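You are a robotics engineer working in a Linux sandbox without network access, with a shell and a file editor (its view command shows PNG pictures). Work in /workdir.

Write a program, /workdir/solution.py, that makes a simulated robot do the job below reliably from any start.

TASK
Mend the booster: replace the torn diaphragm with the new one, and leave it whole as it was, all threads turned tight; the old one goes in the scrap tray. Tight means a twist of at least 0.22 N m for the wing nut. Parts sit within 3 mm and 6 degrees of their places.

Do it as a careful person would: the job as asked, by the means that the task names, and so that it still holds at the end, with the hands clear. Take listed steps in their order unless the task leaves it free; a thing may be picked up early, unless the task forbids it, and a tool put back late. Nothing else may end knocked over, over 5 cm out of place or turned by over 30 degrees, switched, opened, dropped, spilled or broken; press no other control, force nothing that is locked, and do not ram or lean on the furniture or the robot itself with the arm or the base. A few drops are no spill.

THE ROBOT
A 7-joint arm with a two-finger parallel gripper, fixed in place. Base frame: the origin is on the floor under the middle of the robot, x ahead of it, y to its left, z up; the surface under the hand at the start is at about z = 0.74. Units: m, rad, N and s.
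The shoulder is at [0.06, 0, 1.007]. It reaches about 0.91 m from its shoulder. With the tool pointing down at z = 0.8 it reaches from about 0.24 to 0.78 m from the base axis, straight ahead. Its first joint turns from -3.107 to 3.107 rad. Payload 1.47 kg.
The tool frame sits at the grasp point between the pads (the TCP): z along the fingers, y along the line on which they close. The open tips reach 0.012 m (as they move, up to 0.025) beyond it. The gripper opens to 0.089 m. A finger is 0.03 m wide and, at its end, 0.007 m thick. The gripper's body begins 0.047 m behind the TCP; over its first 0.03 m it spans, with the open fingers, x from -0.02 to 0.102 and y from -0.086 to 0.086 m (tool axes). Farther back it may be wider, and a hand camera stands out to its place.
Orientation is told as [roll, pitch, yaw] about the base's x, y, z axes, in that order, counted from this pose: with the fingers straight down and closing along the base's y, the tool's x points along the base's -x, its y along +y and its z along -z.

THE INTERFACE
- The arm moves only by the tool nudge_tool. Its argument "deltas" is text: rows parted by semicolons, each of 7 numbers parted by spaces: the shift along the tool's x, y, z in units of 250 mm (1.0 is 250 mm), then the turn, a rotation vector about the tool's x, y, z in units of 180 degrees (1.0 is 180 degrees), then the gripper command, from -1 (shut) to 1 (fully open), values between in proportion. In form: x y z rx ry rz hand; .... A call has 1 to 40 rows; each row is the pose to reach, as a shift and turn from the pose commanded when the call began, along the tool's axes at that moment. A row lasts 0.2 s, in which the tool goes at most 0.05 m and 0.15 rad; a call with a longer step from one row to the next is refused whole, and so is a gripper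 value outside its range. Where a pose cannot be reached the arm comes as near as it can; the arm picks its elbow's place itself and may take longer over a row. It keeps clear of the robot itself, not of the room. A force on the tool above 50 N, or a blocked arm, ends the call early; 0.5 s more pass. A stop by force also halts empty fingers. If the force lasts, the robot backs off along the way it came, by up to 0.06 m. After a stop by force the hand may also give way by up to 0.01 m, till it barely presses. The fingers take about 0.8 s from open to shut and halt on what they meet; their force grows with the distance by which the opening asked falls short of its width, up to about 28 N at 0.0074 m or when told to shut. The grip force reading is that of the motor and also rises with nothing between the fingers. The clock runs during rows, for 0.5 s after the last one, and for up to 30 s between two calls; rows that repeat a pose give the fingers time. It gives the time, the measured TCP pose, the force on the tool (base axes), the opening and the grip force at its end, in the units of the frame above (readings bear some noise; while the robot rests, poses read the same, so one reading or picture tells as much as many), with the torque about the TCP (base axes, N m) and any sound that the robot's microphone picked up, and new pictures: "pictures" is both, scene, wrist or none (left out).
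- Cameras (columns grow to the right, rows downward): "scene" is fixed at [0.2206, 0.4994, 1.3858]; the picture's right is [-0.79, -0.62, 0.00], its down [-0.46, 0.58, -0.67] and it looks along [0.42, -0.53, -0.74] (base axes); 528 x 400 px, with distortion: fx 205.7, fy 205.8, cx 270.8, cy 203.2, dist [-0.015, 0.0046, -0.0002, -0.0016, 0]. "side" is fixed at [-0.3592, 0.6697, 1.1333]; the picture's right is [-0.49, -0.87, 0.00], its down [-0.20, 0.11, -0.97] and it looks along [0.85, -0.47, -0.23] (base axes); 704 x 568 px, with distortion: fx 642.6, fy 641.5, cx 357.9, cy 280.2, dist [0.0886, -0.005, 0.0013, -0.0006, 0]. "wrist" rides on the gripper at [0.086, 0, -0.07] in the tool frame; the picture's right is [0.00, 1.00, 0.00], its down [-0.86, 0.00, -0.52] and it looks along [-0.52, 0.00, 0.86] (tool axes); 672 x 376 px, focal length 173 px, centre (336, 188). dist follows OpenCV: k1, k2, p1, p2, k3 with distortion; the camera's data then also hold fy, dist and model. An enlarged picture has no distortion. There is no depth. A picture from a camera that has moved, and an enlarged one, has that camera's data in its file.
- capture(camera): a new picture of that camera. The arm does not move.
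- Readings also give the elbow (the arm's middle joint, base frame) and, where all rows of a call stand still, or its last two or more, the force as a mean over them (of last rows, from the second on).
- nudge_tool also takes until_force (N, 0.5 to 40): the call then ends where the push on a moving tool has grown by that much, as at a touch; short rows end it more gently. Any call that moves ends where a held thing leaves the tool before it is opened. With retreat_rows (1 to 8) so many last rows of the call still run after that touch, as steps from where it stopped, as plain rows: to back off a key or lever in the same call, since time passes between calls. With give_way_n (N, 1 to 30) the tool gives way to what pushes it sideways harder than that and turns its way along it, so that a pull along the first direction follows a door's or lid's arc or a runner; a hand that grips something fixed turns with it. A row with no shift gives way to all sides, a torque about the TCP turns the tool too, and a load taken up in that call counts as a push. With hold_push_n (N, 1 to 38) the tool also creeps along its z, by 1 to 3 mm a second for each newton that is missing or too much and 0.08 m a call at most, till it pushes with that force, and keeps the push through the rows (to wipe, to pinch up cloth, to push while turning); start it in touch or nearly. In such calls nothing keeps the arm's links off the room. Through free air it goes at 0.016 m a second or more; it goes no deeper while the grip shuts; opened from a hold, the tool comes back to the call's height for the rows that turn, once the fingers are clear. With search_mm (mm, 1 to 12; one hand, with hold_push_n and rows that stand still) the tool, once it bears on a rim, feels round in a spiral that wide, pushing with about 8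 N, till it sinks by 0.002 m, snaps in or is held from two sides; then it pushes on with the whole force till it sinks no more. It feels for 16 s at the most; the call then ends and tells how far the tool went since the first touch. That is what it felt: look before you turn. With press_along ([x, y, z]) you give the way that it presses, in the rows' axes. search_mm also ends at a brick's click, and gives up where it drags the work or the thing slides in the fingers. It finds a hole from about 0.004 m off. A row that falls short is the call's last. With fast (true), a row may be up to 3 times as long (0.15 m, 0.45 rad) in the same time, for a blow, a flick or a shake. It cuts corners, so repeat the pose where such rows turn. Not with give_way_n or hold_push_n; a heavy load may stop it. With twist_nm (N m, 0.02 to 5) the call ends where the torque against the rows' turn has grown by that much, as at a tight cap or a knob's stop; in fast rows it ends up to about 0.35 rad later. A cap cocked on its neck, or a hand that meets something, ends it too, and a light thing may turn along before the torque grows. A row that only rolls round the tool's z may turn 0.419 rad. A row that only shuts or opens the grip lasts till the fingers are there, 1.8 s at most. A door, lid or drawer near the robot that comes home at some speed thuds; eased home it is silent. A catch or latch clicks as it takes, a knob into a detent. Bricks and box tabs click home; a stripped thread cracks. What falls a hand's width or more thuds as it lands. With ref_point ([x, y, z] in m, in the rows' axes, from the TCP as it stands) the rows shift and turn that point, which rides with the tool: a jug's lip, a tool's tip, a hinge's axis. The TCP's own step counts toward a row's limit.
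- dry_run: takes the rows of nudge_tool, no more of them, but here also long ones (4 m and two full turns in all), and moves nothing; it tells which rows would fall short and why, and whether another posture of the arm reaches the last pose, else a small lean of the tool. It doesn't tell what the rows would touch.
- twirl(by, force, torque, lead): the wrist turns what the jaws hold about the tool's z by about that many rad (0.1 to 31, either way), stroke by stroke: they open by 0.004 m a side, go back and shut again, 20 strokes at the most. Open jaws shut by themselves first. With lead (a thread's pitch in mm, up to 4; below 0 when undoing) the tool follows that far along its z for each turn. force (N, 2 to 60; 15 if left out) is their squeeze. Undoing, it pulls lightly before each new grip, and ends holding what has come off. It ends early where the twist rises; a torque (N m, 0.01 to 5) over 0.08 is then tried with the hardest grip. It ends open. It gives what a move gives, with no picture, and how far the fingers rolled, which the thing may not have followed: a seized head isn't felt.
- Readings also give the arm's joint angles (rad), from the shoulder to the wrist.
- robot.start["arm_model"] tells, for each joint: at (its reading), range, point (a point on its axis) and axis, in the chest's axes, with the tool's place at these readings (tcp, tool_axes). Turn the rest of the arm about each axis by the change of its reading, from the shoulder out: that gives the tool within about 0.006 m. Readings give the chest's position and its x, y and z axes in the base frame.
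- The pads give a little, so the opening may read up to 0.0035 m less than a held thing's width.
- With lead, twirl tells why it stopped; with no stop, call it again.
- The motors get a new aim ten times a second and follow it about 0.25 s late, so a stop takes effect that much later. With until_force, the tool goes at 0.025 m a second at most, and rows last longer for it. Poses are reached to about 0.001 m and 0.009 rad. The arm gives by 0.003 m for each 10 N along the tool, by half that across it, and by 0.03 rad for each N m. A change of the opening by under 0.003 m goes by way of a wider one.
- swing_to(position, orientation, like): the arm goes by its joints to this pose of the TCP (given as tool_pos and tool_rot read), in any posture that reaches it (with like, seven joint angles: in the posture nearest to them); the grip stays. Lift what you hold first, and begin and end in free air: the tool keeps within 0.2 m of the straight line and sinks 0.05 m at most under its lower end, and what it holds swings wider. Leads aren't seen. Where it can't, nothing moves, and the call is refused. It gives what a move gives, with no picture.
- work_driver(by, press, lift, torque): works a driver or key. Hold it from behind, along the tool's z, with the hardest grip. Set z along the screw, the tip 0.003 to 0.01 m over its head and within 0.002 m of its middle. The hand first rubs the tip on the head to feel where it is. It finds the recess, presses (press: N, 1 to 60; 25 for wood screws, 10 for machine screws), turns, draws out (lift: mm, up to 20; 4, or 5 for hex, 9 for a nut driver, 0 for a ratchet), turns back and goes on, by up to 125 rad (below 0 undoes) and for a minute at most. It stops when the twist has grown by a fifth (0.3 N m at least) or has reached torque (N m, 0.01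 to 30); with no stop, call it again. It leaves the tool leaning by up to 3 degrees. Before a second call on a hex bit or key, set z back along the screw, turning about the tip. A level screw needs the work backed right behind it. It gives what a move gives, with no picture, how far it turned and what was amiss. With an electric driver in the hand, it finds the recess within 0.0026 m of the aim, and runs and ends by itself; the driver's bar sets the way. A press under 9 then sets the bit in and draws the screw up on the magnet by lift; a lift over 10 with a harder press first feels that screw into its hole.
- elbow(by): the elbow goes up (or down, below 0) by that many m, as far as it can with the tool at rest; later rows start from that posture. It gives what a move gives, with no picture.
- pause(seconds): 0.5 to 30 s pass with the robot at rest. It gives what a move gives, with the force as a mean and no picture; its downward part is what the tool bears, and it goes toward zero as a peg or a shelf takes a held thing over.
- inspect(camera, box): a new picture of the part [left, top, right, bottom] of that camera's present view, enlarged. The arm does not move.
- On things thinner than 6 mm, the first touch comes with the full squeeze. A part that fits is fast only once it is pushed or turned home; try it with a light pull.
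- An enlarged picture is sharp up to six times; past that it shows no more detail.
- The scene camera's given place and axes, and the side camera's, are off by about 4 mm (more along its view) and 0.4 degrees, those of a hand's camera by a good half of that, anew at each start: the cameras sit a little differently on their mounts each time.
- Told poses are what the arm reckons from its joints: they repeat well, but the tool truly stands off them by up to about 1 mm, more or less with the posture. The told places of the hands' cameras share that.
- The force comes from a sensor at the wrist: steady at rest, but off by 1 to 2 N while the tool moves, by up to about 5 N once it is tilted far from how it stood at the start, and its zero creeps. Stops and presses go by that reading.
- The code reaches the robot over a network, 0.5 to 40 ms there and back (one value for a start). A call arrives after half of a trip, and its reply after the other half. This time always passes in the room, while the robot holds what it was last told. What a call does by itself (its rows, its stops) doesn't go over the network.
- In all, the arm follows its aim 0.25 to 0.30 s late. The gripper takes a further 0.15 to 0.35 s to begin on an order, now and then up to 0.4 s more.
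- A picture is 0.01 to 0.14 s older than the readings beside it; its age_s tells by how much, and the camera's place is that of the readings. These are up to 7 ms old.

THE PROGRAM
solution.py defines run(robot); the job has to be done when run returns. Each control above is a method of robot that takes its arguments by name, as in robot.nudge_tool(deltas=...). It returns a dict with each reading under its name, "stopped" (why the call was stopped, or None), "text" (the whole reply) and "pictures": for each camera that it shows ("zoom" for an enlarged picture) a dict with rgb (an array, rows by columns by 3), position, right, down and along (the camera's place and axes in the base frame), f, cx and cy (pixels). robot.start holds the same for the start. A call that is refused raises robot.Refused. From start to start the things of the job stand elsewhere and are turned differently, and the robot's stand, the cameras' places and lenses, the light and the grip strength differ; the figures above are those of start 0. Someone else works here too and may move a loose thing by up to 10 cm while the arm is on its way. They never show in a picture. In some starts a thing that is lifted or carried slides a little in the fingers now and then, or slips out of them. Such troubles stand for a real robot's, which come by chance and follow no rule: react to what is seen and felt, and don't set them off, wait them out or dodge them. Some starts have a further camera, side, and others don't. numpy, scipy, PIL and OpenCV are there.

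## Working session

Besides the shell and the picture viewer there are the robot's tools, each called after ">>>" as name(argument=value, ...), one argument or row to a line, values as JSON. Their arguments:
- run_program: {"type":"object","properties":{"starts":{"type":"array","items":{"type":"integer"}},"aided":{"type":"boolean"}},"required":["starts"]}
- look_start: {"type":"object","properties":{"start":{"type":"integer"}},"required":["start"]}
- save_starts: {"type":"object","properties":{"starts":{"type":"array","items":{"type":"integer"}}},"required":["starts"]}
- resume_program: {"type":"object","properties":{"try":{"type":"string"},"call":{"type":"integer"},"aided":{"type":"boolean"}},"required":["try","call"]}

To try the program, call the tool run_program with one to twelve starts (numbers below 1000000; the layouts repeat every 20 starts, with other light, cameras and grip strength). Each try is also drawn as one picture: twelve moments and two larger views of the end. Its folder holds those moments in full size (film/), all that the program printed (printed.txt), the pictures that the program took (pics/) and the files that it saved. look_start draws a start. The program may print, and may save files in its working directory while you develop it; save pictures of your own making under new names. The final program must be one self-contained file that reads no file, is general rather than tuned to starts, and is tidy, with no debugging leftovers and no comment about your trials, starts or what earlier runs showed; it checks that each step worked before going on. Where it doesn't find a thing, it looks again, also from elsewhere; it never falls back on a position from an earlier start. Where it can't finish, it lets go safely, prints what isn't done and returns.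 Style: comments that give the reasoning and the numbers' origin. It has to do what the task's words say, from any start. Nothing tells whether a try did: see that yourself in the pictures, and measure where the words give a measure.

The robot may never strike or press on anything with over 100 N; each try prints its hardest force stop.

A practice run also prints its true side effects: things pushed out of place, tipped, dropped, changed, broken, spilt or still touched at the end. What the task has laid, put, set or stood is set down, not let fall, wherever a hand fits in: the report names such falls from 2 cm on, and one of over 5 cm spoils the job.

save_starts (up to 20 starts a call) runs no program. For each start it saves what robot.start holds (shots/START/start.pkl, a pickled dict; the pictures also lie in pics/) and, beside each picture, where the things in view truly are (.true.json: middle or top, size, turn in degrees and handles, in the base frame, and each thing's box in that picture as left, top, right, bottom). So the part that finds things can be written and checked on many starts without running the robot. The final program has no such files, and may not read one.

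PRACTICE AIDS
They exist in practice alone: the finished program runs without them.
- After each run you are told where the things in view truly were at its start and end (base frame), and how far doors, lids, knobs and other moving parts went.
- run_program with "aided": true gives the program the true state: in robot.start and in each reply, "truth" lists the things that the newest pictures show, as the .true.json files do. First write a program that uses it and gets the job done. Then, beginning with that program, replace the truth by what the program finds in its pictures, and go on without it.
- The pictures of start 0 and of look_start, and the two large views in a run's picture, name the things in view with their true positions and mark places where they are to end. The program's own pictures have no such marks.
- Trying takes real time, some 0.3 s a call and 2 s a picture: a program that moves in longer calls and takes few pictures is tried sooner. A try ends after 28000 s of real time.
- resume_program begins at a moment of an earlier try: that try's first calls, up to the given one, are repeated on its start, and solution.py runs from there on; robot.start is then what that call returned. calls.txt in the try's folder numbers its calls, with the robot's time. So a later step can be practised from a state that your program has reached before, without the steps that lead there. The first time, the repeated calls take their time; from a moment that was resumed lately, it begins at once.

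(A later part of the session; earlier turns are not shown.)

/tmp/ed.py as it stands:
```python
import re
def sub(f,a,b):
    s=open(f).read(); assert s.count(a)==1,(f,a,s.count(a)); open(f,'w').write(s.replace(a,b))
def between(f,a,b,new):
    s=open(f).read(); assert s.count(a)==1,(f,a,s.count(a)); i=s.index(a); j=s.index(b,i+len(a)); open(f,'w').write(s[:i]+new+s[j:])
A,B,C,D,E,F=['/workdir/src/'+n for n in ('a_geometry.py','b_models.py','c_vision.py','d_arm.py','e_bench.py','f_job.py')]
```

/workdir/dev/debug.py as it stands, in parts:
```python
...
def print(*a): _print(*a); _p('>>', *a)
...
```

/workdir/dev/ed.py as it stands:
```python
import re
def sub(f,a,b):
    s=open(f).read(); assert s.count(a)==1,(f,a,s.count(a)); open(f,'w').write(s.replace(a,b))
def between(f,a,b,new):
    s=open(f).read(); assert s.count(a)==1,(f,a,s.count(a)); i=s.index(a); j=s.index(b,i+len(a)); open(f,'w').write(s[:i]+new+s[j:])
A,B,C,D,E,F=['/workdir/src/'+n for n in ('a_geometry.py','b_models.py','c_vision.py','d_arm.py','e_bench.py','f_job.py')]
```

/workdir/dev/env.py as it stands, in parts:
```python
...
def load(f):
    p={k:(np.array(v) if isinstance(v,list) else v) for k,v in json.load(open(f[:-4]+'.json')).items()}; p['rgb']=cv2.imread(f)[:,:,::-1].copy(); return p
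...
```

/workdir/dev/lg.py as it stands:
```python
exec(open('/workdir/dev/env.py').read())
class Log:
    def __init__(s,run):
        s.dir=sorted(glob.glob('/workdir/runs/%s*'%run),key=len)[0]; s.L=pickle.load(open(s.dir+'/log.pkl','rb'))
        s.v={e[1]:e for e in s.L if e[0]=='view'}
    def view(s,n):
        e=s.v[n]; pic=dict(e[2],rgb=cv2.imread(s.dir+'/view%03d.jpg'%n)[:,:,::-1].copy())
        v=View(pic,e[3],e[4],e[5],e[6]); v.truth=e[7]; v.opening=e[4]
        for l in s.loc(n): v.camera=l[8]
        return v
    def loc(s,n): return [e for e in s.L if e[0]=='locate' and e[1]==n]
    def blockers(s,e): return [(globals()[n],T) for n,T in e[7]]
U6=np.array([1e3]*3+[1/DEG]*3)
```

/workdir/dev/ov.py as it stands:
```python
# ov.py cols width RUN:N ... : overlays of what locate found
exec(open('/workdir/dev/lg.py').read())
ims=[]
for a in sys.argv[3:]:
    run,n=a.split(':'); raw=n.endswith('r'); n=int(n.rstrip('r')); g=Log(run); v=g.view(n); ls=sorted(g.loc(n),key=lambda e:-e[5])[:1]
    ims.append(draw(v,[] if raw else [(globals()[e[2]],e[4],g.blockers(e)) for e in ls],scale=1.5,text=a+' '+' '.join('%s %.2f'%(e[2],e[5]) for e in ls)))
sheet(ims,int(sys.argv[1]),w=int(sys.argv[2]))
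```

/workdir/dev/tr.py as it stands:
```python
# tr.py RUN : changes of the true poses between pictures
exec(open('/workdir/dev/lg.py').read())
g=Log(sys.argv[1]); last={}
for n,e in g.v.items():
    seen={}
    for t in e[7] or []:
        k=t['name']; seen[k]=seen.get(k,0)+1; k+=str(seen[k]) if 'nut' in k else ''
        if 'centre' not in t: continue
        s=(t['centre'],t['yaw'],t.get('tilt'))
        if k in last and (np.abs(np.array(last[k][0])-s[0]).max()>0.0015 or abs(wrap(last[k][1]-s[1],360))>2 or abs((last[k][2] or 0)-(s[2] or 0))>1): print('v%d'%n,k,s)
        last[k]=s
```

>>> run_program(
  starts=[2,5,9,13,16,17,18,19,20,21,22,23],
  aided=true,
)

```text
start 2: the program ran to its end; ended at 989 s after 556 calls; force stops 0; side effects: none; picture: runs/015_start2/film.png
truly, at the start (base frame, m): diaphragm middle [0.174, 0.466, 0.749], turned 103.0 degrees; valve plate middle [0.399, 0.4, 0.837], turned -45.0 degrees; pump head middle [0.399, 0.4, 0.86], turned -45.0 degrees; clamp bar middle [0.399, 0.4, 0.881], turned -45.0 degrees; wing nut middle [0.374, 0.425, 0.897], turned -45.0 degrees; wing nut middle [0.425, 0.374, 0.897], turned -45.0 degrees; torn diaphragm middle [0.399, 0.4, 0.821], turned -45.0 degrees; scrap top [0.576, 0.237, 0.744], turned -45.0 degrees; scrap tray middle [0.576, 0.237, 0.752], turned -45.0 degrees
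truly, at the end (base frame, m): diaphragm middle [0.399, 0.4, 0.821], turned 75.0 degrees; valve plate middle [0.399, 0.4, 0.837], turned -45.0 degrees; pump head middle [0.399, 0.4, 0.86], turned -45.0 degrees; clamp bar middle [0.4, 0.4, 0.881], turned -45.0 degrees; wing nut middle [0.374, 0.425, 0.897], turned 64.0 degrees; wing nut middle [0.425, 0.374, 0.897], turned 84.0 degrees; torn diaphragm middle [0.571, 0.242, 0.753], turned 132.0 degrees; scrap top [0.576, 0.237, 0.744], turned -45.0 degrees; scrap tray middle [0.576, 0.237, 0.752], turned -45.0 degrees; leaflet middle [0.514, 0.621, 0.873], turned -38.0 degrees
The booster is mended.
cpu 51

start 5: the program ran to its end; ended at 585 s after 266 calls; force stops 0; side effects: none; picture: runs/015_start5/film.png
truly, at the start (base frame, m): diaphragm middle [0.323, 0.216, 0.749], turned -42.0 degrees; valve plate middle [0.435, 0.294, 0.837], turned -45.0 degrees; pump head middle [0.435, 0.294, 0.86], turned -45.0 degrees; clamp bar middle [0.435, 0.294, 0.881], turned -45.0 degrees; wing nut middle [0.409, 0.319, 0.897], turned -45.0 degrees; wing nut middle [0.46, 0.268, 0.897], turned -45.0 degrees; torn diaphragm middle [0.435, 0.294, 0.821], turned -45.0 degrees; scrap top [0.612, 0.131, 0.744], turned -45.0 degrees; red plug middle [0.684, -0.125, 0.746], turned 45.0 degrees; scrap tray middle [0.612, 0.131, 0.752], turned -45.0 degrees
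truly, at the end (base frame, m): diaphragm middle [0.402, 0.141, 0.749], turned -104.0 degrees; valve plate middle [0.237, 0.293, 0.747], turned 135.0 degrees; pump head middle [0.464, 0.095, 0.756], turned -45.0 degrees; clamp bar middle [0.28, 0.363, 0.745], turned 135.0 degrees; wing nut middle [0.407, 0.18, 0.751], turned -46.0 degrees; wing nut middle [0.349, 0.379, 0.751], turned 134.0 degrees; torn diaphragm middle [0.611, 0.134, 0.753], turned 0.0 degrees; scrap top [0.612, 0.131, 0.744], turned -45.0 degrees; scrap tray middle [0.612, 0.131, 0.752], turned -45.0 degrees; leaflet middle [0.757, 0.439, 0.873], turned -39.0 degrees
Could not put on the new diaphragm: the part slipped out of the fingers
Could not put on the new diaphragm: the hand has no room to take the new diaphragm
Could not put on the new diaphragm: the hand has no room to take the new diaphragm
Could not put on the new diaphragm: the hand has no room to take the new diaphragm
Could not put on the new diaphragm: the hand has no room to take the new diaphragm
Not done: put on the new diaphragm; put on the valve plate; put on the pump head; put on the clamp bar; screw on the first wing nut; screw on the second wing nut; tighten the first wing nut; tighten the second wing nut; tighten the first wing nut; stand clear
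cpu 97

start 9: the program ran to its end; ended at 1083 s after 599 calls; force stops 0; side effects: none; picture: runs/015_start9/film.png
truly, at the start (base frame, m): diaphragm middle [0.346, 0.274, 0.749], turned 4.0 degrees; valve plate middle [0.435, 0.364, 0.837], turned -45.0 degrees; pump head middle [0.435, 0.364, 0.86], turned -45.0 degrees; clamp bar middle [0.435, 0.364, 0.881], turned -45.0 degrees; wing nut middle [0.409, 0.39, 0.897], turned -45.0 degrees; wing nut middle [0.46, 0.339, 0.897], turned -45.0 degrees; torn diaphragm middle [0.435, 0.364, 0.821], turned -45.0 degrees; scrap top [0.612, 0.202, 0.744], turned -45.0 degrees
truly, at the end (base frame, m): diaphragm middle [0.435, 0.364, 0.821], turned -165.0 degrees; valve plate middle [0.435, 0.364, 0.837], turned -45.0 degrees; pump head middle [0.435, 0.364, 0.86], turned -45.0 degrees; clamp bar middle [0.434, 0.364, 0.881], turned -45.0 degrees; wing nut middle [0.409, 0.39, 0.897], turned 51.0 degrees; wing nut middle [0.46, 0.339, 0.897], turned 91.0 degrees; torn diaphragm middle [0.609, 0.205, 0.753], turned -90.0 degrees; scrap top [0.612, 0.202, 0.744], turned -45.0 degrees; scrap tray middle [0.612, 0.202, 0.752], turned -45.0 degrees
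Could not put on the new diaphragm: the new diaphragm is no longer where it was
The booster is mended.
cpu 62

start 13: the program ran to its end; ended at 990 s after 535 calls; force stops 0; side effects: none; picture: runs/015_start13/film.png
truly, at the start (base frame, m): diaphragm middle [0.677, -0.102, 0.749], turned -157.0 degrees; valve plate middle [0.665, 0.0, 0.837], turned -90.0 degrees; pump head middle [0.665, 0.0, 0.86], turned -90.0 degrees; clamp bar middle [0.665, 0.0, 0.881], turned -90.0 degrees; wing nut middle [0.665, 0.036, 0.897], turned -90.0 degrees; wing nut middle [0.665, -0.036, 0.897], turned -90.0 degrees; torn diaphragm middle [0.665, 0.0, 0.821], turned -90.0 degrees; scrap top [0.675, -0.24, 0.744], turned -90.0 degrees
truly, at the end (base frame, m): diaphragm middle [0.666, -0.001, 0.821], turned 29.0 degrees; valve plate middle [0.665, 0.0, 0.837], turned -90.0 degrees; pump head middle [0.665, 0.0, 0.86], turned -90.0 degrees; clamp bar middle [0.665, 0.0, 0.881], turned -90.0 degrees; wing nut middle [0.665, 0.036, 0.897], turned -163.0 degrees; wing nut middle [0.665, -0.036, 0.897], turned 36.0 degrees; torn diaphragm middle [0.675, -0.24, 0.753], turned 134.0 degrees; scrap top [0.675, -0.24, 0.744], turned -90.0 degrees; leaflet middle [0.852, 0.073, 0.873], turned -92.0 degrees; scrap tray middle [0.675, -0.24, 0.752], turned -90.0 degrees
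The booster is mended.
cpu 51

start 16: the program ran to its end; ended at 957 s after 529 calls; force stops 0; side effects: none; picture: runs/015_start16/film.png
truly, at the start (base frame, m): diaphragm middle [0.578, 0.42, 0.749], turned -88.0 degrees; valve plate middle [0.615, 0.2, 0.837], turned -90.0 degrees; pump head middle [0.615, 0.2, 0.86], turned -90.0 degrees; clamp bar middle [0.615, 0.2, 0.881], turned -90.0 degrees; wing nut middle [0.615, 0.236, 0.897], turned -90.0 degrees; wing nut middle [0.615, 0.164, 0.897], turned -90.0 degrees; torn diaphragm middle [0.615, 0.2, 0.821], turned -90.0 degrees; scrap top [0.625, -0.04, 0.744], turned -90.0 degrees
truly, at the end (base frame, m): diaphragm middle [0.615, 0.2, 0.821], turned -90.0 degrees; valve plate middle [0.616, 0.2, 0.837], turned -90.0 degrees; pump head middle [0.616, 0.2, 0.86], turned -90.0 degrees; clamp bar middle [0.615, 0.2, 0.881], turned -90.0 degrees; wing nut middle [0.615, 0.236, 0.897], turned -144.0 degrees; wing nut middle [0.615, 0.164, 0.897], turned 58.0 degrees; torn diaphragm middle [0.624, -0.04, 0.753], turned 135.0 degrees; scrap top [0.625, -0.04, 0.744], turned -90.0 degrees; scrap tray middle [0.625, -0.04, 0.752], turned -90.0 degrees; leaflet middle [0.856, 0.179, 0.873], turned -107.0 degrees
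The booster is mended.
cpu 55

start 17: the program ran to its end; ended at 972 s after 518 calls; force stops 0; side effects: none; picture: runs/015_start17/film.png
truly, at the start (base frame, m): diaphragm middle [0.588, 0.432, 0.749], turned 153.0 degrees; valve plate middle [0.465, 0.35, 0.837], turned -90.0 degrees; pump head middle [0.465, 0.35, 0.86], turned -90.0 degrees; clamp bar middle [0.465, 0.35, 0.881], turned -90.0 degrees; wing nut middle [0.465, 0.386, 0.897], turned -90.0 degrees; wing nut middle [0.465, 0.314, 0.897], turned -90.0 degrees; torn diaphragm middle [0.465, 0.35, 0.821], turned -90.0 degrees; scrap top [0.475, 0.11, 0.744], turned -90.0 degrees
truly, at the end (base frame, m): diaphragm middle [0.466, 0.35, 0.821], turned 149.0 degrees; valve plate middle [0.465, 0.351, 0.837], turned -90.0 degrees; pump head middle [0.466, 0.35, 0.86], turned -90.0 degrees; clamp bar middle [0.465, 0.35, 0.881], turned -90.0 degrees; wing nut middle [0.465, 0.386, 0.897], turned -122.0 degrees; wing nut middle [0.465, 0.314, 0.897], turned -101.0 degrees; torn diaphragm middle [0.475, 0.11, 0.753], turned -45.0 degrees; scrap top [0.475, 0.11, 0.744], turned -90.0 degrees; scrap tray middle [0.475, 0.11, 0.752], turned -90.0 degrees
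The booster is mended.
cpu 51

start 18: the program ran to its end; ended at 1074 s after 595 calls; force stops 0; side effects: none; picture: runs/015_start18/film.png
truly, at the start (base frame, m): diaphragm middle [0.54, 0.318, 0.749], turned -77.0 degrees; valve plate middle [0.435, 0.364, 0.837], turned -45.0 degrees; pump head middle [0.435, 0.364, 0.86], turned -45.0 degrees; clamp bar middle [0.435, 0.364, 0.881], turned -45.0 degrees; wing nut middle [0.409, 0.39, 0.897], turned -45.0 degrees; wing nut middle [0.46, 0.339, 0.897], turned -45.0 degrees; torn diaphragm middle [0.435, 0.364, 0.821], turned -45.0 degrees; scrap top [0.612, 0.202, 0.744], turned -45.0 degrees
truly, at the end (base frame, m): diaphragm middle [0.435, 0.364, 0.821], turned 75.0 degrees; valve plate middle [0.435, 0.364, 0.837], turned -45.0 degrees; pump head middle [0.435, 0.365, 0.86], turned -45.0 degrees; clamp bar middle [0.435, 0.364, 0.881], turned -45.0 degrees; wing nut middle [0.409, 0.39, 0.897], turned 41.0 degrees; wing nut middle [0.46, 0.339, 0.897], turned 93.0 degrees; torn diaphragm middle [0.607, 0.205, 0.753], turned 0.0 degrees; scrap top [0.612, 0.202, 0.744], turned -45.0 degrees; scrap tray middle [0.612, 0.202, 0.752], turned -45.0 degrees
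Could not put on the new diaphragm: the new diaphragm is no longer where it was
The booster is mended.
cpu 60

start 19: the program ran to its end; ended at 985 s after 541 calls; force stops 0; side effects: none; picture: runs/015_start19/film.png
truly, at the start (base frame, m): diaphragm middle [0.332, 0.4, 0.749], turned 12.0 degrees; valve plate middle [0.506, 0.364, 0.837], turned -45.0 degrees; pump head middle [0.506, 0.364, 0.86], turned -45.0 degrees; clamp bar middle [0.506, 0.364, 0.881], turned -45.0 degrees; wing nut middle [0.48, 0.39, 0.897], turned -45.0 degrees; wing nut middle [0.531, 0.339, 0.897], turned -45.0 degrees; torn diaphragm middle [0.506, 0.364, 0.821], turned -45.0 degrees; scrap top [0.598, 0.277, 0.744], turned 52.0 degrees
truly, at the end (base frame, m): diaphragm middle [0.506, 0.364, 0.821], turned -165.0 degrees; valve plate middle [0.506, 0.364, 0.837], turned -45.0 degrees; pump head middle [0.506, 0.364, 0.86], turned -45.0 degrees; clamp bar middle [0.506, 0.363, 0.881], turned -45.0 degrees; wing nut middle [0.48, 0.39, 0.897], turned 53.0 degrees; wing nut middle [0.531, 0.339, 0.897], turned 75.0 degrees; torn diaphragm middle [0.598, 0.276, 0.753], turned -39.0 degrees; scrap top [0.598, 0.277, 0.744], turned 52.0 degrees; scrap tray middle [0.598, 0.277, 0.752], turned 52.0 degrees
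Could not take off the pump head: the part slipped out of the fingers
The booster is mended.
cpu 55

start 20: the program ran to its end; ended at 966 s after 516 calls; force stops 0; side effects: none; picture: runs/015_start20/film.png
truly, at the start (base frame, m): diaphragm middle [0.189, 0.36, 0.749], turned 89.0 degrees; valve plate middle [0.364, 0.364, 0.837], turned -45.0 degrees; pump head middle [0.364, 0.364, 0.86], turned -45.0 degrees; clamp bar middle [0.364, 0.364, 0.881], turned -45.0 degrees; wing nut middle [0.339, 0.39, 0.897], turned -45.0 degrees; wing nut middle [0.39, 0.339, 0.897], turned -45.0 degrees; torn diaphragm middle [0.364, 0.364, 0.821], turned -45.0 degrees; scrap top [0.541, 0.202, 0.744], turned -45.0 degrees
truly, at the end (base frame, m): diaphragm middle [0.364, 0.364, 0.821], turned 76.0 degrees; valve plate middle [0.365, 0.364, 0.837], turned -45.0 degrees; pump head middle [0.364, 0.365, 0.86], turned -45.0 degrees; clamp bar middle [0.364, 0.364, 0.881], turned -45.0 degrees; wing nut middle [0.339, 0.39, 0.897], turned 56.0 degrees; wing nut middle [0.39, 0.339, 0.897], turned 100.0 degrees; torn diaphragm middle [0.538, 0.205, 0.753], turned 87.0 degrees; scrap top [0.541, 0.202, 0.744], turned -45.0 degrees; scrap tray middle [0.541, 0.202, 0.752], turned -45.0 degrees
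The booster is mended.
cpu 57

start 21: the program ran to its end; ended at 1059 s after 423 calls; force stops 0; side effects: none; picture: runs/015_start21/film.png
truly, at the start (base frame, m): diaphragm middle [0.472, 0.302, 0.749], turned -118.0 degrees; valve plate middle [0.435, 0.435, 0.837], turned -45.0 degrees; pump head middle [0.435, 0.435, 0.86], turned -45.0 degrees; clamp bar middle [0.435, 0.435, 0.881], turned -45.0 degrees; wing nut middle [0.409, 0.46, 0.897], turned -45.0 degrees; wing nut middle [0.46, 0.41, 0.897], turned -45.0 degrees; torn diaphragm middle [0.435, 0.435, 0.821], turned -45.0 degrees; scrap top [0.612, 0.272, 0.744], turned -45.0 degrees
truly, at the end (base frame, m): diaphragm middle [0.528, 0.352, 0.749], turned 22.0 degrees; valve plate middle [0.293, 0.604, 0.747], turned -45.0 degrees; pump head middle [0.265, 0.491, 0.756], turned -45.0 degrees; clamp bar middle [0.363, 0.307, 0.745], turned -45.0 degrees; wing nut middle [0.321, 0.406, 0.751], turned 135.0 degrees; wing nut middle [0.349, 0.519, 0.751], turned 134.0 degrees; torn diaphragm middle [0.611, 0.271, 0.753], turned 178.0 degrees; scrap top [0.612, 0.272, 0.744], turned -45.0 degrees; leaflet middle [0.585, 0.708, 0.873], turned -54.0 degrees
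Could not put on the new diaphragm: the part slipped out of the fingers
Could not put on the new diaphragm: the new diaphragm is nowhere to be seen
Could not put on the new diaphragm: the new diaphragm is nowhere to be seen
Could not put on the new diaphragm: the new diaphragm is no longer where it was
Could not put on the new diaphragm: the new diaphragm is no longer where it was
Not done: put on the new diaphragm; put on the valve plate; put on the pump head; put on the clamp bar; screw on the first wing nut; screw on the second wing nut; tighten the first wing nut; tighten the second wing nut; tighten the first wing nut; stand clear
cpu 319

start 22: the program ran to its end; ended at 1021 s after 561 calls; force stops 0; side effects: none; picture: runs/015_start22/film.png
truly, at the start (base frame, m): diaphragm middle [0.174, 0.466, 0.749], turned 103.0 degrees; valve plate middle [0.399, 0.4, 0.837], turned -45.0 degrees; pump head middle [0.399, 0.4, 0.86], turned -45.0 degrees; clamp bar middle [0.399, 0.4, 0.881], turned -45.0 degrees; wing nut middle [0.374, 0.425, 0.897], turned -45.0 degrees; wing nut middle [0.425, 0.374, 0.897], turned -45.0 degrees; torn diaphragm middle [0.399, 0.4, 0.821], turned -45.0 degrees; scrap top [0.576, 0.237, 0.744], turned -45.0 degrees
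truly, at the end (base frame, m): diaphragm middle [0.4, 0.399, 0.821], turned 75.0 degrees; valve plate middle [0.4, 0.4, 0.837], turned -45.0 degrees; pump head middle [0.4, 0.4, 0.86], turned -45.0 degrees; clamp bar middle [0.399, 0.4, 0.881], turned -45.0 degrees; wing nut middle [0.374, 0.425, 0.897], turned 64.0 degrees; wing nut middle [0.425, 0.374, 0.897], turned 84.0 degrees; torn diaphragm middle [0.577, 0.237, 0.753], turned -180.0 degrees; scrap top [0.576, 0.237, 0.744], turned -45.0 degrees; scrap tray middle [0.576, 0.237, 0.752], turned -45.0 degrees; leaflet middle [0.514, 0.621, 0.873], turned -38.0 degrees
The booster is mended.
cpu 56

start 23: the program ran to its end; ended at 1006 s after 542 calls; force stops 0; side effects: none; picture: runs/015_start23/film.png
truly, at the start (base frame, m): diaphragm middle [0.43, -0.089, 0.749], turned 148.0 degrees; valve plate middle [0.565, -0.1, 0.837], turned -90.0 degrees; pump head middle [0.565, -0.1, 0.86], turned -90.0 degrees; clamp bar middle [0.565, -0.1, 0.881], turned -90.0 degrees; wing nut middle [0.565, -0.064, 0.897], turned -90.0 degrees; wing nut middle [0.565, -0.136, 0.897], turned -90.0 degrees; torn diaphragm middle [0.565, -0.1, 0.821], turned -90.0 degrees; scrap top [0.575, -0.34, 0.744], turned -90.0 degrees
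truly, at the end (base frame, m): diaphragm middle [0.564, -0.1, 0.821], turned 150.0 degrees; valve plate middle [0.565, -0.101, 0.837], turned -90.0 degrees; pump head middle [0.565, -0.101, 0.86], turned -90.0 degrees; clamp bar middle [0.565, -0.1, 0.881], turned -90.0 degrees; wing nut middle [0.565, -0.064, 0.897], turned 1.0 degrees; wing nut middle [0.565, -0.136, 0.897], turned 27.0 degrees; torn diaphragm middle [0.575, -0.341, 0.753], turned -45.0 degrees; scrap top [0.575, -0.34, 0.744], turned -90.0 degrees; scrap tray middle [0.575, -0.34, 0.752], turned -90.0 degrees
The booster is mended.
cpu 50
```

```bash
cd /workdir; export OMP_NUM_THREADS=1; cp /tmp/ed.py dev/ed.py; for r in 5 21 19; do echo == $r; grep -n -B7 -A14 "left the tool" runs/015_start$r/log.txt | cut -c1-190; python3 dev/tr.py 015_start$r | grep -v nut | tail -6; done
```

```text
== 5
166- 427.2 c205     best_grasp new diaphragm ->  [  0.     0.    31.27   0.     0.   180.  ] w72 True
167- 431.5 c208     settle (-24.4 -134.1 48.3 y-177.1 t0.0) ->  (-23.9 -134.1 48.3 y-177.1 t0.3) F[ 0.2 -0.3  0.4] Tz0.00 w72.0 j7 1.58
168- 431.5 c209       locate v39 NEW_DIAPHRAGM (-25.0 -134.1 0.0 y2.6 t0.0) q0.62 moved [-0.6  -0.02  0.    0.    0.   -0.33]
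169- 433.0 c210     glide 0.7710 -> True (-23.5 -134.5 31.4 y-177.0 t0.2) F[0.  0.1 0.8] Tz0.01 w72.0 j7 1.37
170- 434.7 c211     shut_on new diaphragm ->  (-23.4 -134.3 31.6 y-177.1 t0.2) F[ 0.1 -0.3  0.8] Tz0.01 w52.1 j7 1.38
171- 435.7 c212     glide 0.7810 -> True (-23.9 -134.6 41.4 y-177.1 t0.2) F[ 0.  -0.2  0.1] Tz0.00 w52.1 j7 1.53
172- 435.7 c212   insert new diaphragm 78.5000 72.0000
173: 440.1 c214       !! ['heard: thud', 'stopped in row 12: the held thing left the tool; the commanded pose is now the measured one']
174- 440.1 c214 >> Could not put on the new diaphragm: the part slipped out of the fingers
175- 440.1 c214 let_go 
176- 442.7 c216 put_on new diaphragm
177- 442.7 c216   pick_up new diaphragm
178- 442.7 c216     find new diaphragm
179- 445.8 c219         locate v40 NEW_DIAPHRAGM (-1.8 -9.1 0.0 y-3.0 t0.0) q0.26 moved [ 4.1  10.55  0.    0.    0.   -3.6 ]
180- 445.8 c219         locate v40 NEW_DIAPHRAGM (6.8 -2.7 -1.9 y35.6 t10.5) q0.55 moved [ 12.74  16.86  -1.91   1.19 -10.62  34.91]
181- 453.8 c221         locate v41 NEW_DIAPHRAGM (6.7 -0.3 79.2 y-16.9 t0.3) q0.36 moved [  6.66  -0.33  -0.81  -0.23   0.17 -16.86]
182- 453.8 c222         locate v42 NEW_DIAPHRAGM (5.6 3.0 86.2 y-19.7 t32.7) q0.43 moved [  5.55   3.03 -13.8   13.23  30.11 -19.21]
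183- 453.8 c223         locate v43 NEW_DIAPHRAGM (12.9 1.9 113.3 y80.2 t22.1) q0.26 moved [12.86  1.87 -6.66  6.61 23.1  79.18]
184- 473.7 c225         locate v44 NEW_DIAPHRAGM (14.2 3.1 135.4 y43.3 t13.0) q0.22 moved [14.18  3.12 -4.63 11.07  7.42 43.1 ]
185- 481.1 c227         locate v45 NEW_DIAPHRAGM (-9.2 -0.3 171.4 y43.7 t25.4) q0.12 moved [ -9.22  -0.3   11.41 -20.68  15.84  43.01]
186- 498.0 c233         locate v48 NEW_DIAPHRAGM (-123.4 -136.4 0.0 y44.8 t0.0) q0.18 moved [ -7.43  -1.78   0.     0.     0.   -11.73]
187- 498.0 c233         locate v48 NEW_DIAPHRAGM (-120.7 -129.4 0.3 y56.0 t1.6) q0.12 moved [-0.17 -0.17  0.32 -1.57  0.14 -0.52]
v30 valve plate ([0.236, 0.293, 0.824], 135.0, 0)
v31 valve plate ([0.237, 0.293, 0.747], 135.0, 0)
v34 torn diaphragm ([0.61, 0.131, 0.812], -41.0, 0)
v35 torn diaphragm ([0.612, 0.134, 0.809], 4.0, 0)
v36 torn diaphragm ([0.611, 0.134, 0.753], 0.0, 0)
v40 diaphragm ([0.402, 0.141, 0.749], -104.0, 180)
== 21
170- 438.3 c210     best_grasp new diaphragm ->  [  0.     0.    31.27   0.     0.   120.  ] w72 True
171- 445.2 c214     settle (120.9 -66.5 48.3 y166.5 t0.0) ->  (120.6 -66.7 48.2 y166.8 t0.1) F[-0.4  0.  -0.4] Tz0.00 w71.9 j7 1.54
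172- 445.2 c215       locate v39 NEW_DIAPHRAGM (120.4 -66.4 0.0 y46.5 t0.0) q0.76 moved [-0.21  0.47  0.    0.    0.    0.  ]
173- 446.7 c216     glide 0.7722 -> True (120.8 -66.9 31.2 y166.8 t0.1) F[-0.6  0.  -0.2] Tz0.01 w71.9 j7 1.52
174- 449.0 c217     shut_on new diaphragm ->  (121.0 -66.9 31.5 y166.9 t0.1) F[-0.5  0.2 -0.3] Tz0.01 w51.5 j7 1.52
175- 449.9 c218     glide 0.7822 -> True (120.7 -67.2 42.1 y166.9 t0.1) F[-0.6  0.  -1.2] Tz0.00 w51.5 j7 1.53
176- 449.9 c218   insert new diaphragm 78.5000 72.0000
177: 451.8 c219       !! ['stopped in row 5: the held thing left the tool; the commanded pose is now the measured one']
178- 451.8 c219 >> Could not put on the new diaphragm: the part slipped out of the fingers
179- 451.8 c219 let_go 
180- 454.4 c221 put_on new diaphragm
181- 454.4 c221   pick_up new diaphragm
182- 454.4 c221     find new diaphragm
183- 457.6 c223         locate v40 NEW_DIAPHRAGM (120.3 -67.0 0.0 y45.6 t0.0) q0.03 moved [ 0.    0.03  0.    0.    0.   -0.78]
184- 457.6 c223         locate v40 NEW_DIAPHRAGM (119.9 -44.1 -2.1 y9.1 t4.3) q0.07 moved [ 16.25  16.13  -2.11  -1.9    3.98 -37.32]
185- 457.6 c224         locate v41 NEW_DIAPHRAGM (-181.0 19.3 0.0 y14.7 t0.0) q0.53 moved [ 2.18 -0.76  0.    0.    0.   -0.26]
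186- 470.8 c227         locate v42 NEW_DIAPHRAGM (-173.0 22.5 0.0 y-9.9 t0.0) q0.07 moved [  8.54   1.01   0.     0.     0.   -24.61]
187- 470.8 c227         locate v42 NEW_DIAPHRAGM (-194.2 14.1 -11.6 y1.7 t17.1) q0.17 moved [-14.12  -1.71 -11.61   6.41 -15.93 -12.98]
188- 481.6 c230         locate v43 NEW_DIAPHRAGM (-105.2 268.1 0.0 y118.7 t0.0) q0.11 moved [-3.1   7.86  0.    0.    0.   14.61]
189- 481.6 c230         locate v43 NEW_DIAPHRAGM (-94.8 289.4 -0.5 y108.9 t42.4) q0.09 moved [ 15.03  -7.47  -0.52 -30.18 -29.85   4.55]
190- 506.2 c238         !! ['out of reach, approached as far as the arm can: row 3 (row 3: the arm is stretched; short by 0.01 m and 0.105 rad)']
191- 507.7 c240         locate v46 NEW_DIAPHRAGM (-65.0 265.0 0.0 y89.5 t0.0) q0.18 moved [ 3.04 -8.24  0.    0.    0.    0.07]
v30 valve plate ([0.292, 0.605, 0.807], -39.0, 0)
v31 valve plate ([0.293, 0.604, 0.747], -45.0, 0)
v34 torn diaphragm ([0.61, 0.275, 0.813], 135.0, 0)
v35 torn diaphragm ([0.612, 0.272, 0.809], 180.0, 0)
v36 torn diaphragm ([0.611, 0.271, 0.753], 178.0, 0)
v40 diaphragm ([0.528, 0.352, 0.749], 22.0, 180)
== 19
117- 319.3 c142     glide 0.8925 -> True (0.5 -0.1 152.1 y-179.9 t0.2) F[0.2 0.2 0.1] Tz0.00 w48.0 j7 1.13
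118- 320.8 c143     shut_on pump head ->  (0.4 -0.0 152.2 y-179.9 t0.2) F[-0.  -0.   0.3] Tz0.00 w28.2 j7 1.13
119- 324.0 c144     glide 0.9548 -> True (0.1 -0.0 215.2 y-179.9 t0.1) F[-0.2  0.2 -1.1] Tz0.00 w28.2 j7 1.18
120- 324.0 c144   park pump head
121- 331.6 c147     set_down (-200.0 40.0 0.0 y180.0 t0.0)
122- 331.6 c148           locate v25 HEAD (-199.4 40.3 67.4 y179.9 t0.4) q0.81 moved [ 0.17  0.16 -0.16  0.   -0.33  0.02]
123- 331.6 c148       check_hold  ->  [  0.61   0.16 -48.33  -0.33   0.18 179.91] truth [0.393, 0.533, 0.823] y135.0 t0
124: 335.0 c150           !! ['stopped in row 4: the held thing left the tool; the commanded pose is now the measured one']
125- 335.0 c150 >> Could not take off the pump head: the part slipped out of the fingers
126- 335.0 c150 let_go 
127- 337.7 c152 take_off pump head
128- 337.7 c153   pick_up pump head
129- 337.7 c153     find pump head
130- 340.9 c156         locate v27 HEAD (-199.8 43.2 0.0 y176.3 t0.0) q0.77 moved [-0.3  -3.2   0.    0.    0.   -3.52]
131- 340.9 c156     best_grasp pump head ->  [  0.     0.    48.75   0.     0.   180.  ] w48 True
132- 344.9 c159     settle (-199.8 43.2 64.6 y-3.7 t0.0) ->  (-199.7 43.1 64.3 y-3.6 t0.1) F[-0.2  0.3 -0.1] Tz0.00 w48.0 j7 -1.42
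133- 344.9 c160       locate v28 HEAD (-200.0 43.2 0.0 y176.4 t0.0) q0.79 moved [0.19 0.03 0.   0.   0.   0.04]
134- 346.5 c161     glide 0.7885 -> True (-199.6 43.2 48.7 y-3.6 t0.1) F[ 0.1  0.3 -0.2] Tz0.00 w48.0 j7 -1.42
135- 348.2 c162     shut_on pump head ->  (-199.8 43.3 48.5 y-3.6 t0.1) F[0.1 0.3 0.1] Tz0.00 w28.2 j7 -1.42
136- 349.1 c163     glide 0.7985 -> True (-199.7 43.1 59.0 y-3.6 t0.1) F[ 0.3  0.2 -0.8] Tz-0.01 w28.2 j7 -1.42
137- 349.1 c163   park pump head
138- 350.9 c164     set_down (-200.0 40.0 0.0 y180.0 t0.0)
v57 pump head ([0.506, 0.364, 0.91], -45.0, 0)
v58 pump head ([0.506, 0.364, 0.86], -45.0, 0)
v61 clamp bar ([0.506, 0.364, 0.928], -45.0, 0)
v62 clamp bar ([0.506, 0.364, 0.911], -45.0, 0)
v63 clamp bar ([0.506, 0.364, 0.898], -45.0, 0)
v64 clamp bar ([0.506, 0.364, 0.881], -45.0, 0)
```

```bash
cd /workdir; export OMP_NUM_THREADS=1; python3 dev/ov.py 3 560 015_start21:40r 015_start21:41r 015_start5:46r 015_start21:39r 015_start5:47r 015_start5:40; grep -n "locate" runs/015_start5/log.txt | sed -n '50,75p' | cut -c1-150; python3 - <<'E'
import pickle,numpy as np
np.set_printoptions(suppress=True,precision=3,linewidth=200)
st=pickle.load(open('/workdir/shots/0/start.pkl','rb'))
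for k,v in st['arm_model'].items(): print(k,np.array(v) if not isinstance(v,str) else v)
E
```

```text
188: 521.0 c241         locate v51 NEW_DIAPHRAGM (-124.0 -136.9 0.0 y34.2 t0.0) q0.17 moved [-8.21  4.36  0.    0.    0.    5.17]
189: 521.0 c241         locate v51 NEW_DIAPHRAGM (-132.5 -131.9 -0.8 y42.6 t23.3) q0.36 moved [-13.26  12.88  -0.78  -6.45 -22.43  13.31]
190: 530.2 c243         locate v52 NEW_DIAPHRAGM (83.0 -131.8 0.0 y85.8 t0.0) q0.62 moved [-3.08  2.75  0.    0.    0.   -4.2 ]
191: 537.0 c246         locate v53 NEW_DIAPHRAGM (85.0 -131.0 0.0 y90.2 t0.0) q0.18 moved [ 0.94 -1.85  0.    0.    0.    4.37]
192: 537.0 c246         locate v53 NEW_DIAPHRAGM (83.0 -131.5 -5.7 y81.9 t1.7) q0.33 moved [ 0.31  0.09 -5.67  1.61  0.4  -3.92]
193: 563.0 c255         locate v56 NEW_DIAPHRAGM (-145.0 -138.4 0.0 y69.3 t0.0) q0.27 moved [  1.86 -10.73   0.     0.     0.   -18.56]
194: 563.0 c255         locate v56 NEW_DIAPHRAGM (-141.3 -140.0 -4.3 y50.5 t5.2) q0.53 moved [  0.37 -14.53  -4.32   4.75   2.33 -37.32]
200: 577.2 c259         locate v57 NEW_DIAPHRAGM (6.6 -2.4 -1.9 y38.4 t10.5) q0.65 moved [ 0.09  0.34  0.   -0.    0.    2.8 ]
206: 580.4 c262         locate v58 NEW_DIAPHRAGM (6.3 -2.6 -2.0 y32.0 t10.5) q0.70 moved [-0.36  0.04 -0.    0.    0.   -6.35]
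212: 583.4 c265         locate v59 NEW_DIAPHRAGM (6.3 -2.5 -2.0 y32.8 t10.5) q0.65 moved [0.01 0.04 0.   0.   0.   0.75]
at [ 1.192 -0.701 -0.69   1.931 -0.43   1.769 -2.604]
range [[-3.054  3.054]
 [-2.025  2.059]
 [-3.054  3.054]
 [-0.052  3.159]
 [-3.054  3.054]
 [-1.658  3.107]
 [-3.054  3.054]]
point [[ 0.06   0.     0.   ]
 [ 0.06   0.     0.   ]
 [-0.01  -0.175  0.224]
 [ 0.033 -0.159  0.25 ]
 [ 0.326 -0.022  0.386]
 [ 0.326 -0.022  0.386]
 [ 0.391  0.018  0.289]]
axis [[ 0.     0.     1.   ]
 [-0.929  0.37   0.   ]
 [-0.238 -0.599  0.764]
 [-0.537  0.737  0.41 ]
 [ 0.842  0.503  0.196]
 [-0.514  0.858  0.002]
 [-0.002  0.001 -1.   ]]
slides [False False False False False False False]
tcp [0.391 0.018 0.139]
tool_axes [[-1.    -0.001  0.002]
 [-0.001  1.     0.001]
 [-0.002  0.001 -1.   ]]
```

View /workdir/v/a.png

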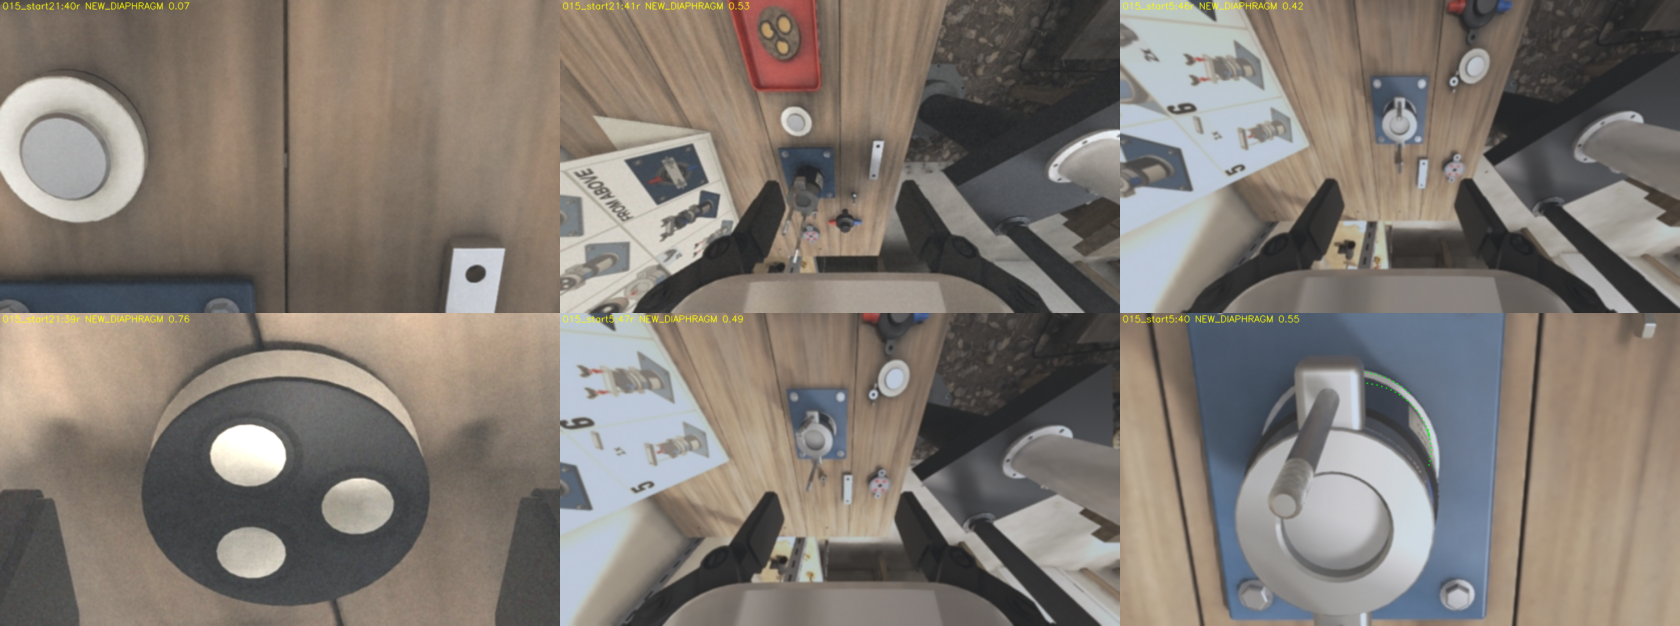

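```bash
cd /workdir; ls; wc -l src/*.py dev/*
```

```text
dev
pics
runs
shots
solution.py
src
start0
v
   179 src/a_geometry.py
    97 src/b_models.py
   209 src/c_vision.py
   142 src/d_arm.py
   373 src/e_bench.py
   425 src/f_job.py
     1 dev/M0.npy
     4 dev/M1.npy
    15 dev/b1.py
    12 dev/b2.py
    11 dev/build.sh
    97 dev/debug.py
    15 dev/e1.py
    16 dev/e2.py
    25 dev/e3.py
    36 dev/e4.py
    25 dev/e5.py
    30 dev/e6.py
    24 dev/e7.py
    31 dev/e8.py
     6 dev/ed.py
    32 dev/env.py
    13 dev/lg.py
    75 dev/lib0.py
     6 dev/m1.py
     8 dev/m2.py
    50 dev/m3.py
     9 dev/m4.py
    41 dev/m5.py
    57 dev/m6.py
     9 dev/m7.py
     9 dev/m8.py
    10 dev/mos.py
    27 dev/ortho_starts.py
     7 dev/ov.py
    17 dev/par.py
    18 dev/resume.py
    10 dev/t1.py
    16 dev/t2.py
    23 dev/t3.py
    11 dev/tr.py
    13 dev/viz.py
    36 dev/x1.py
  2270 total
```

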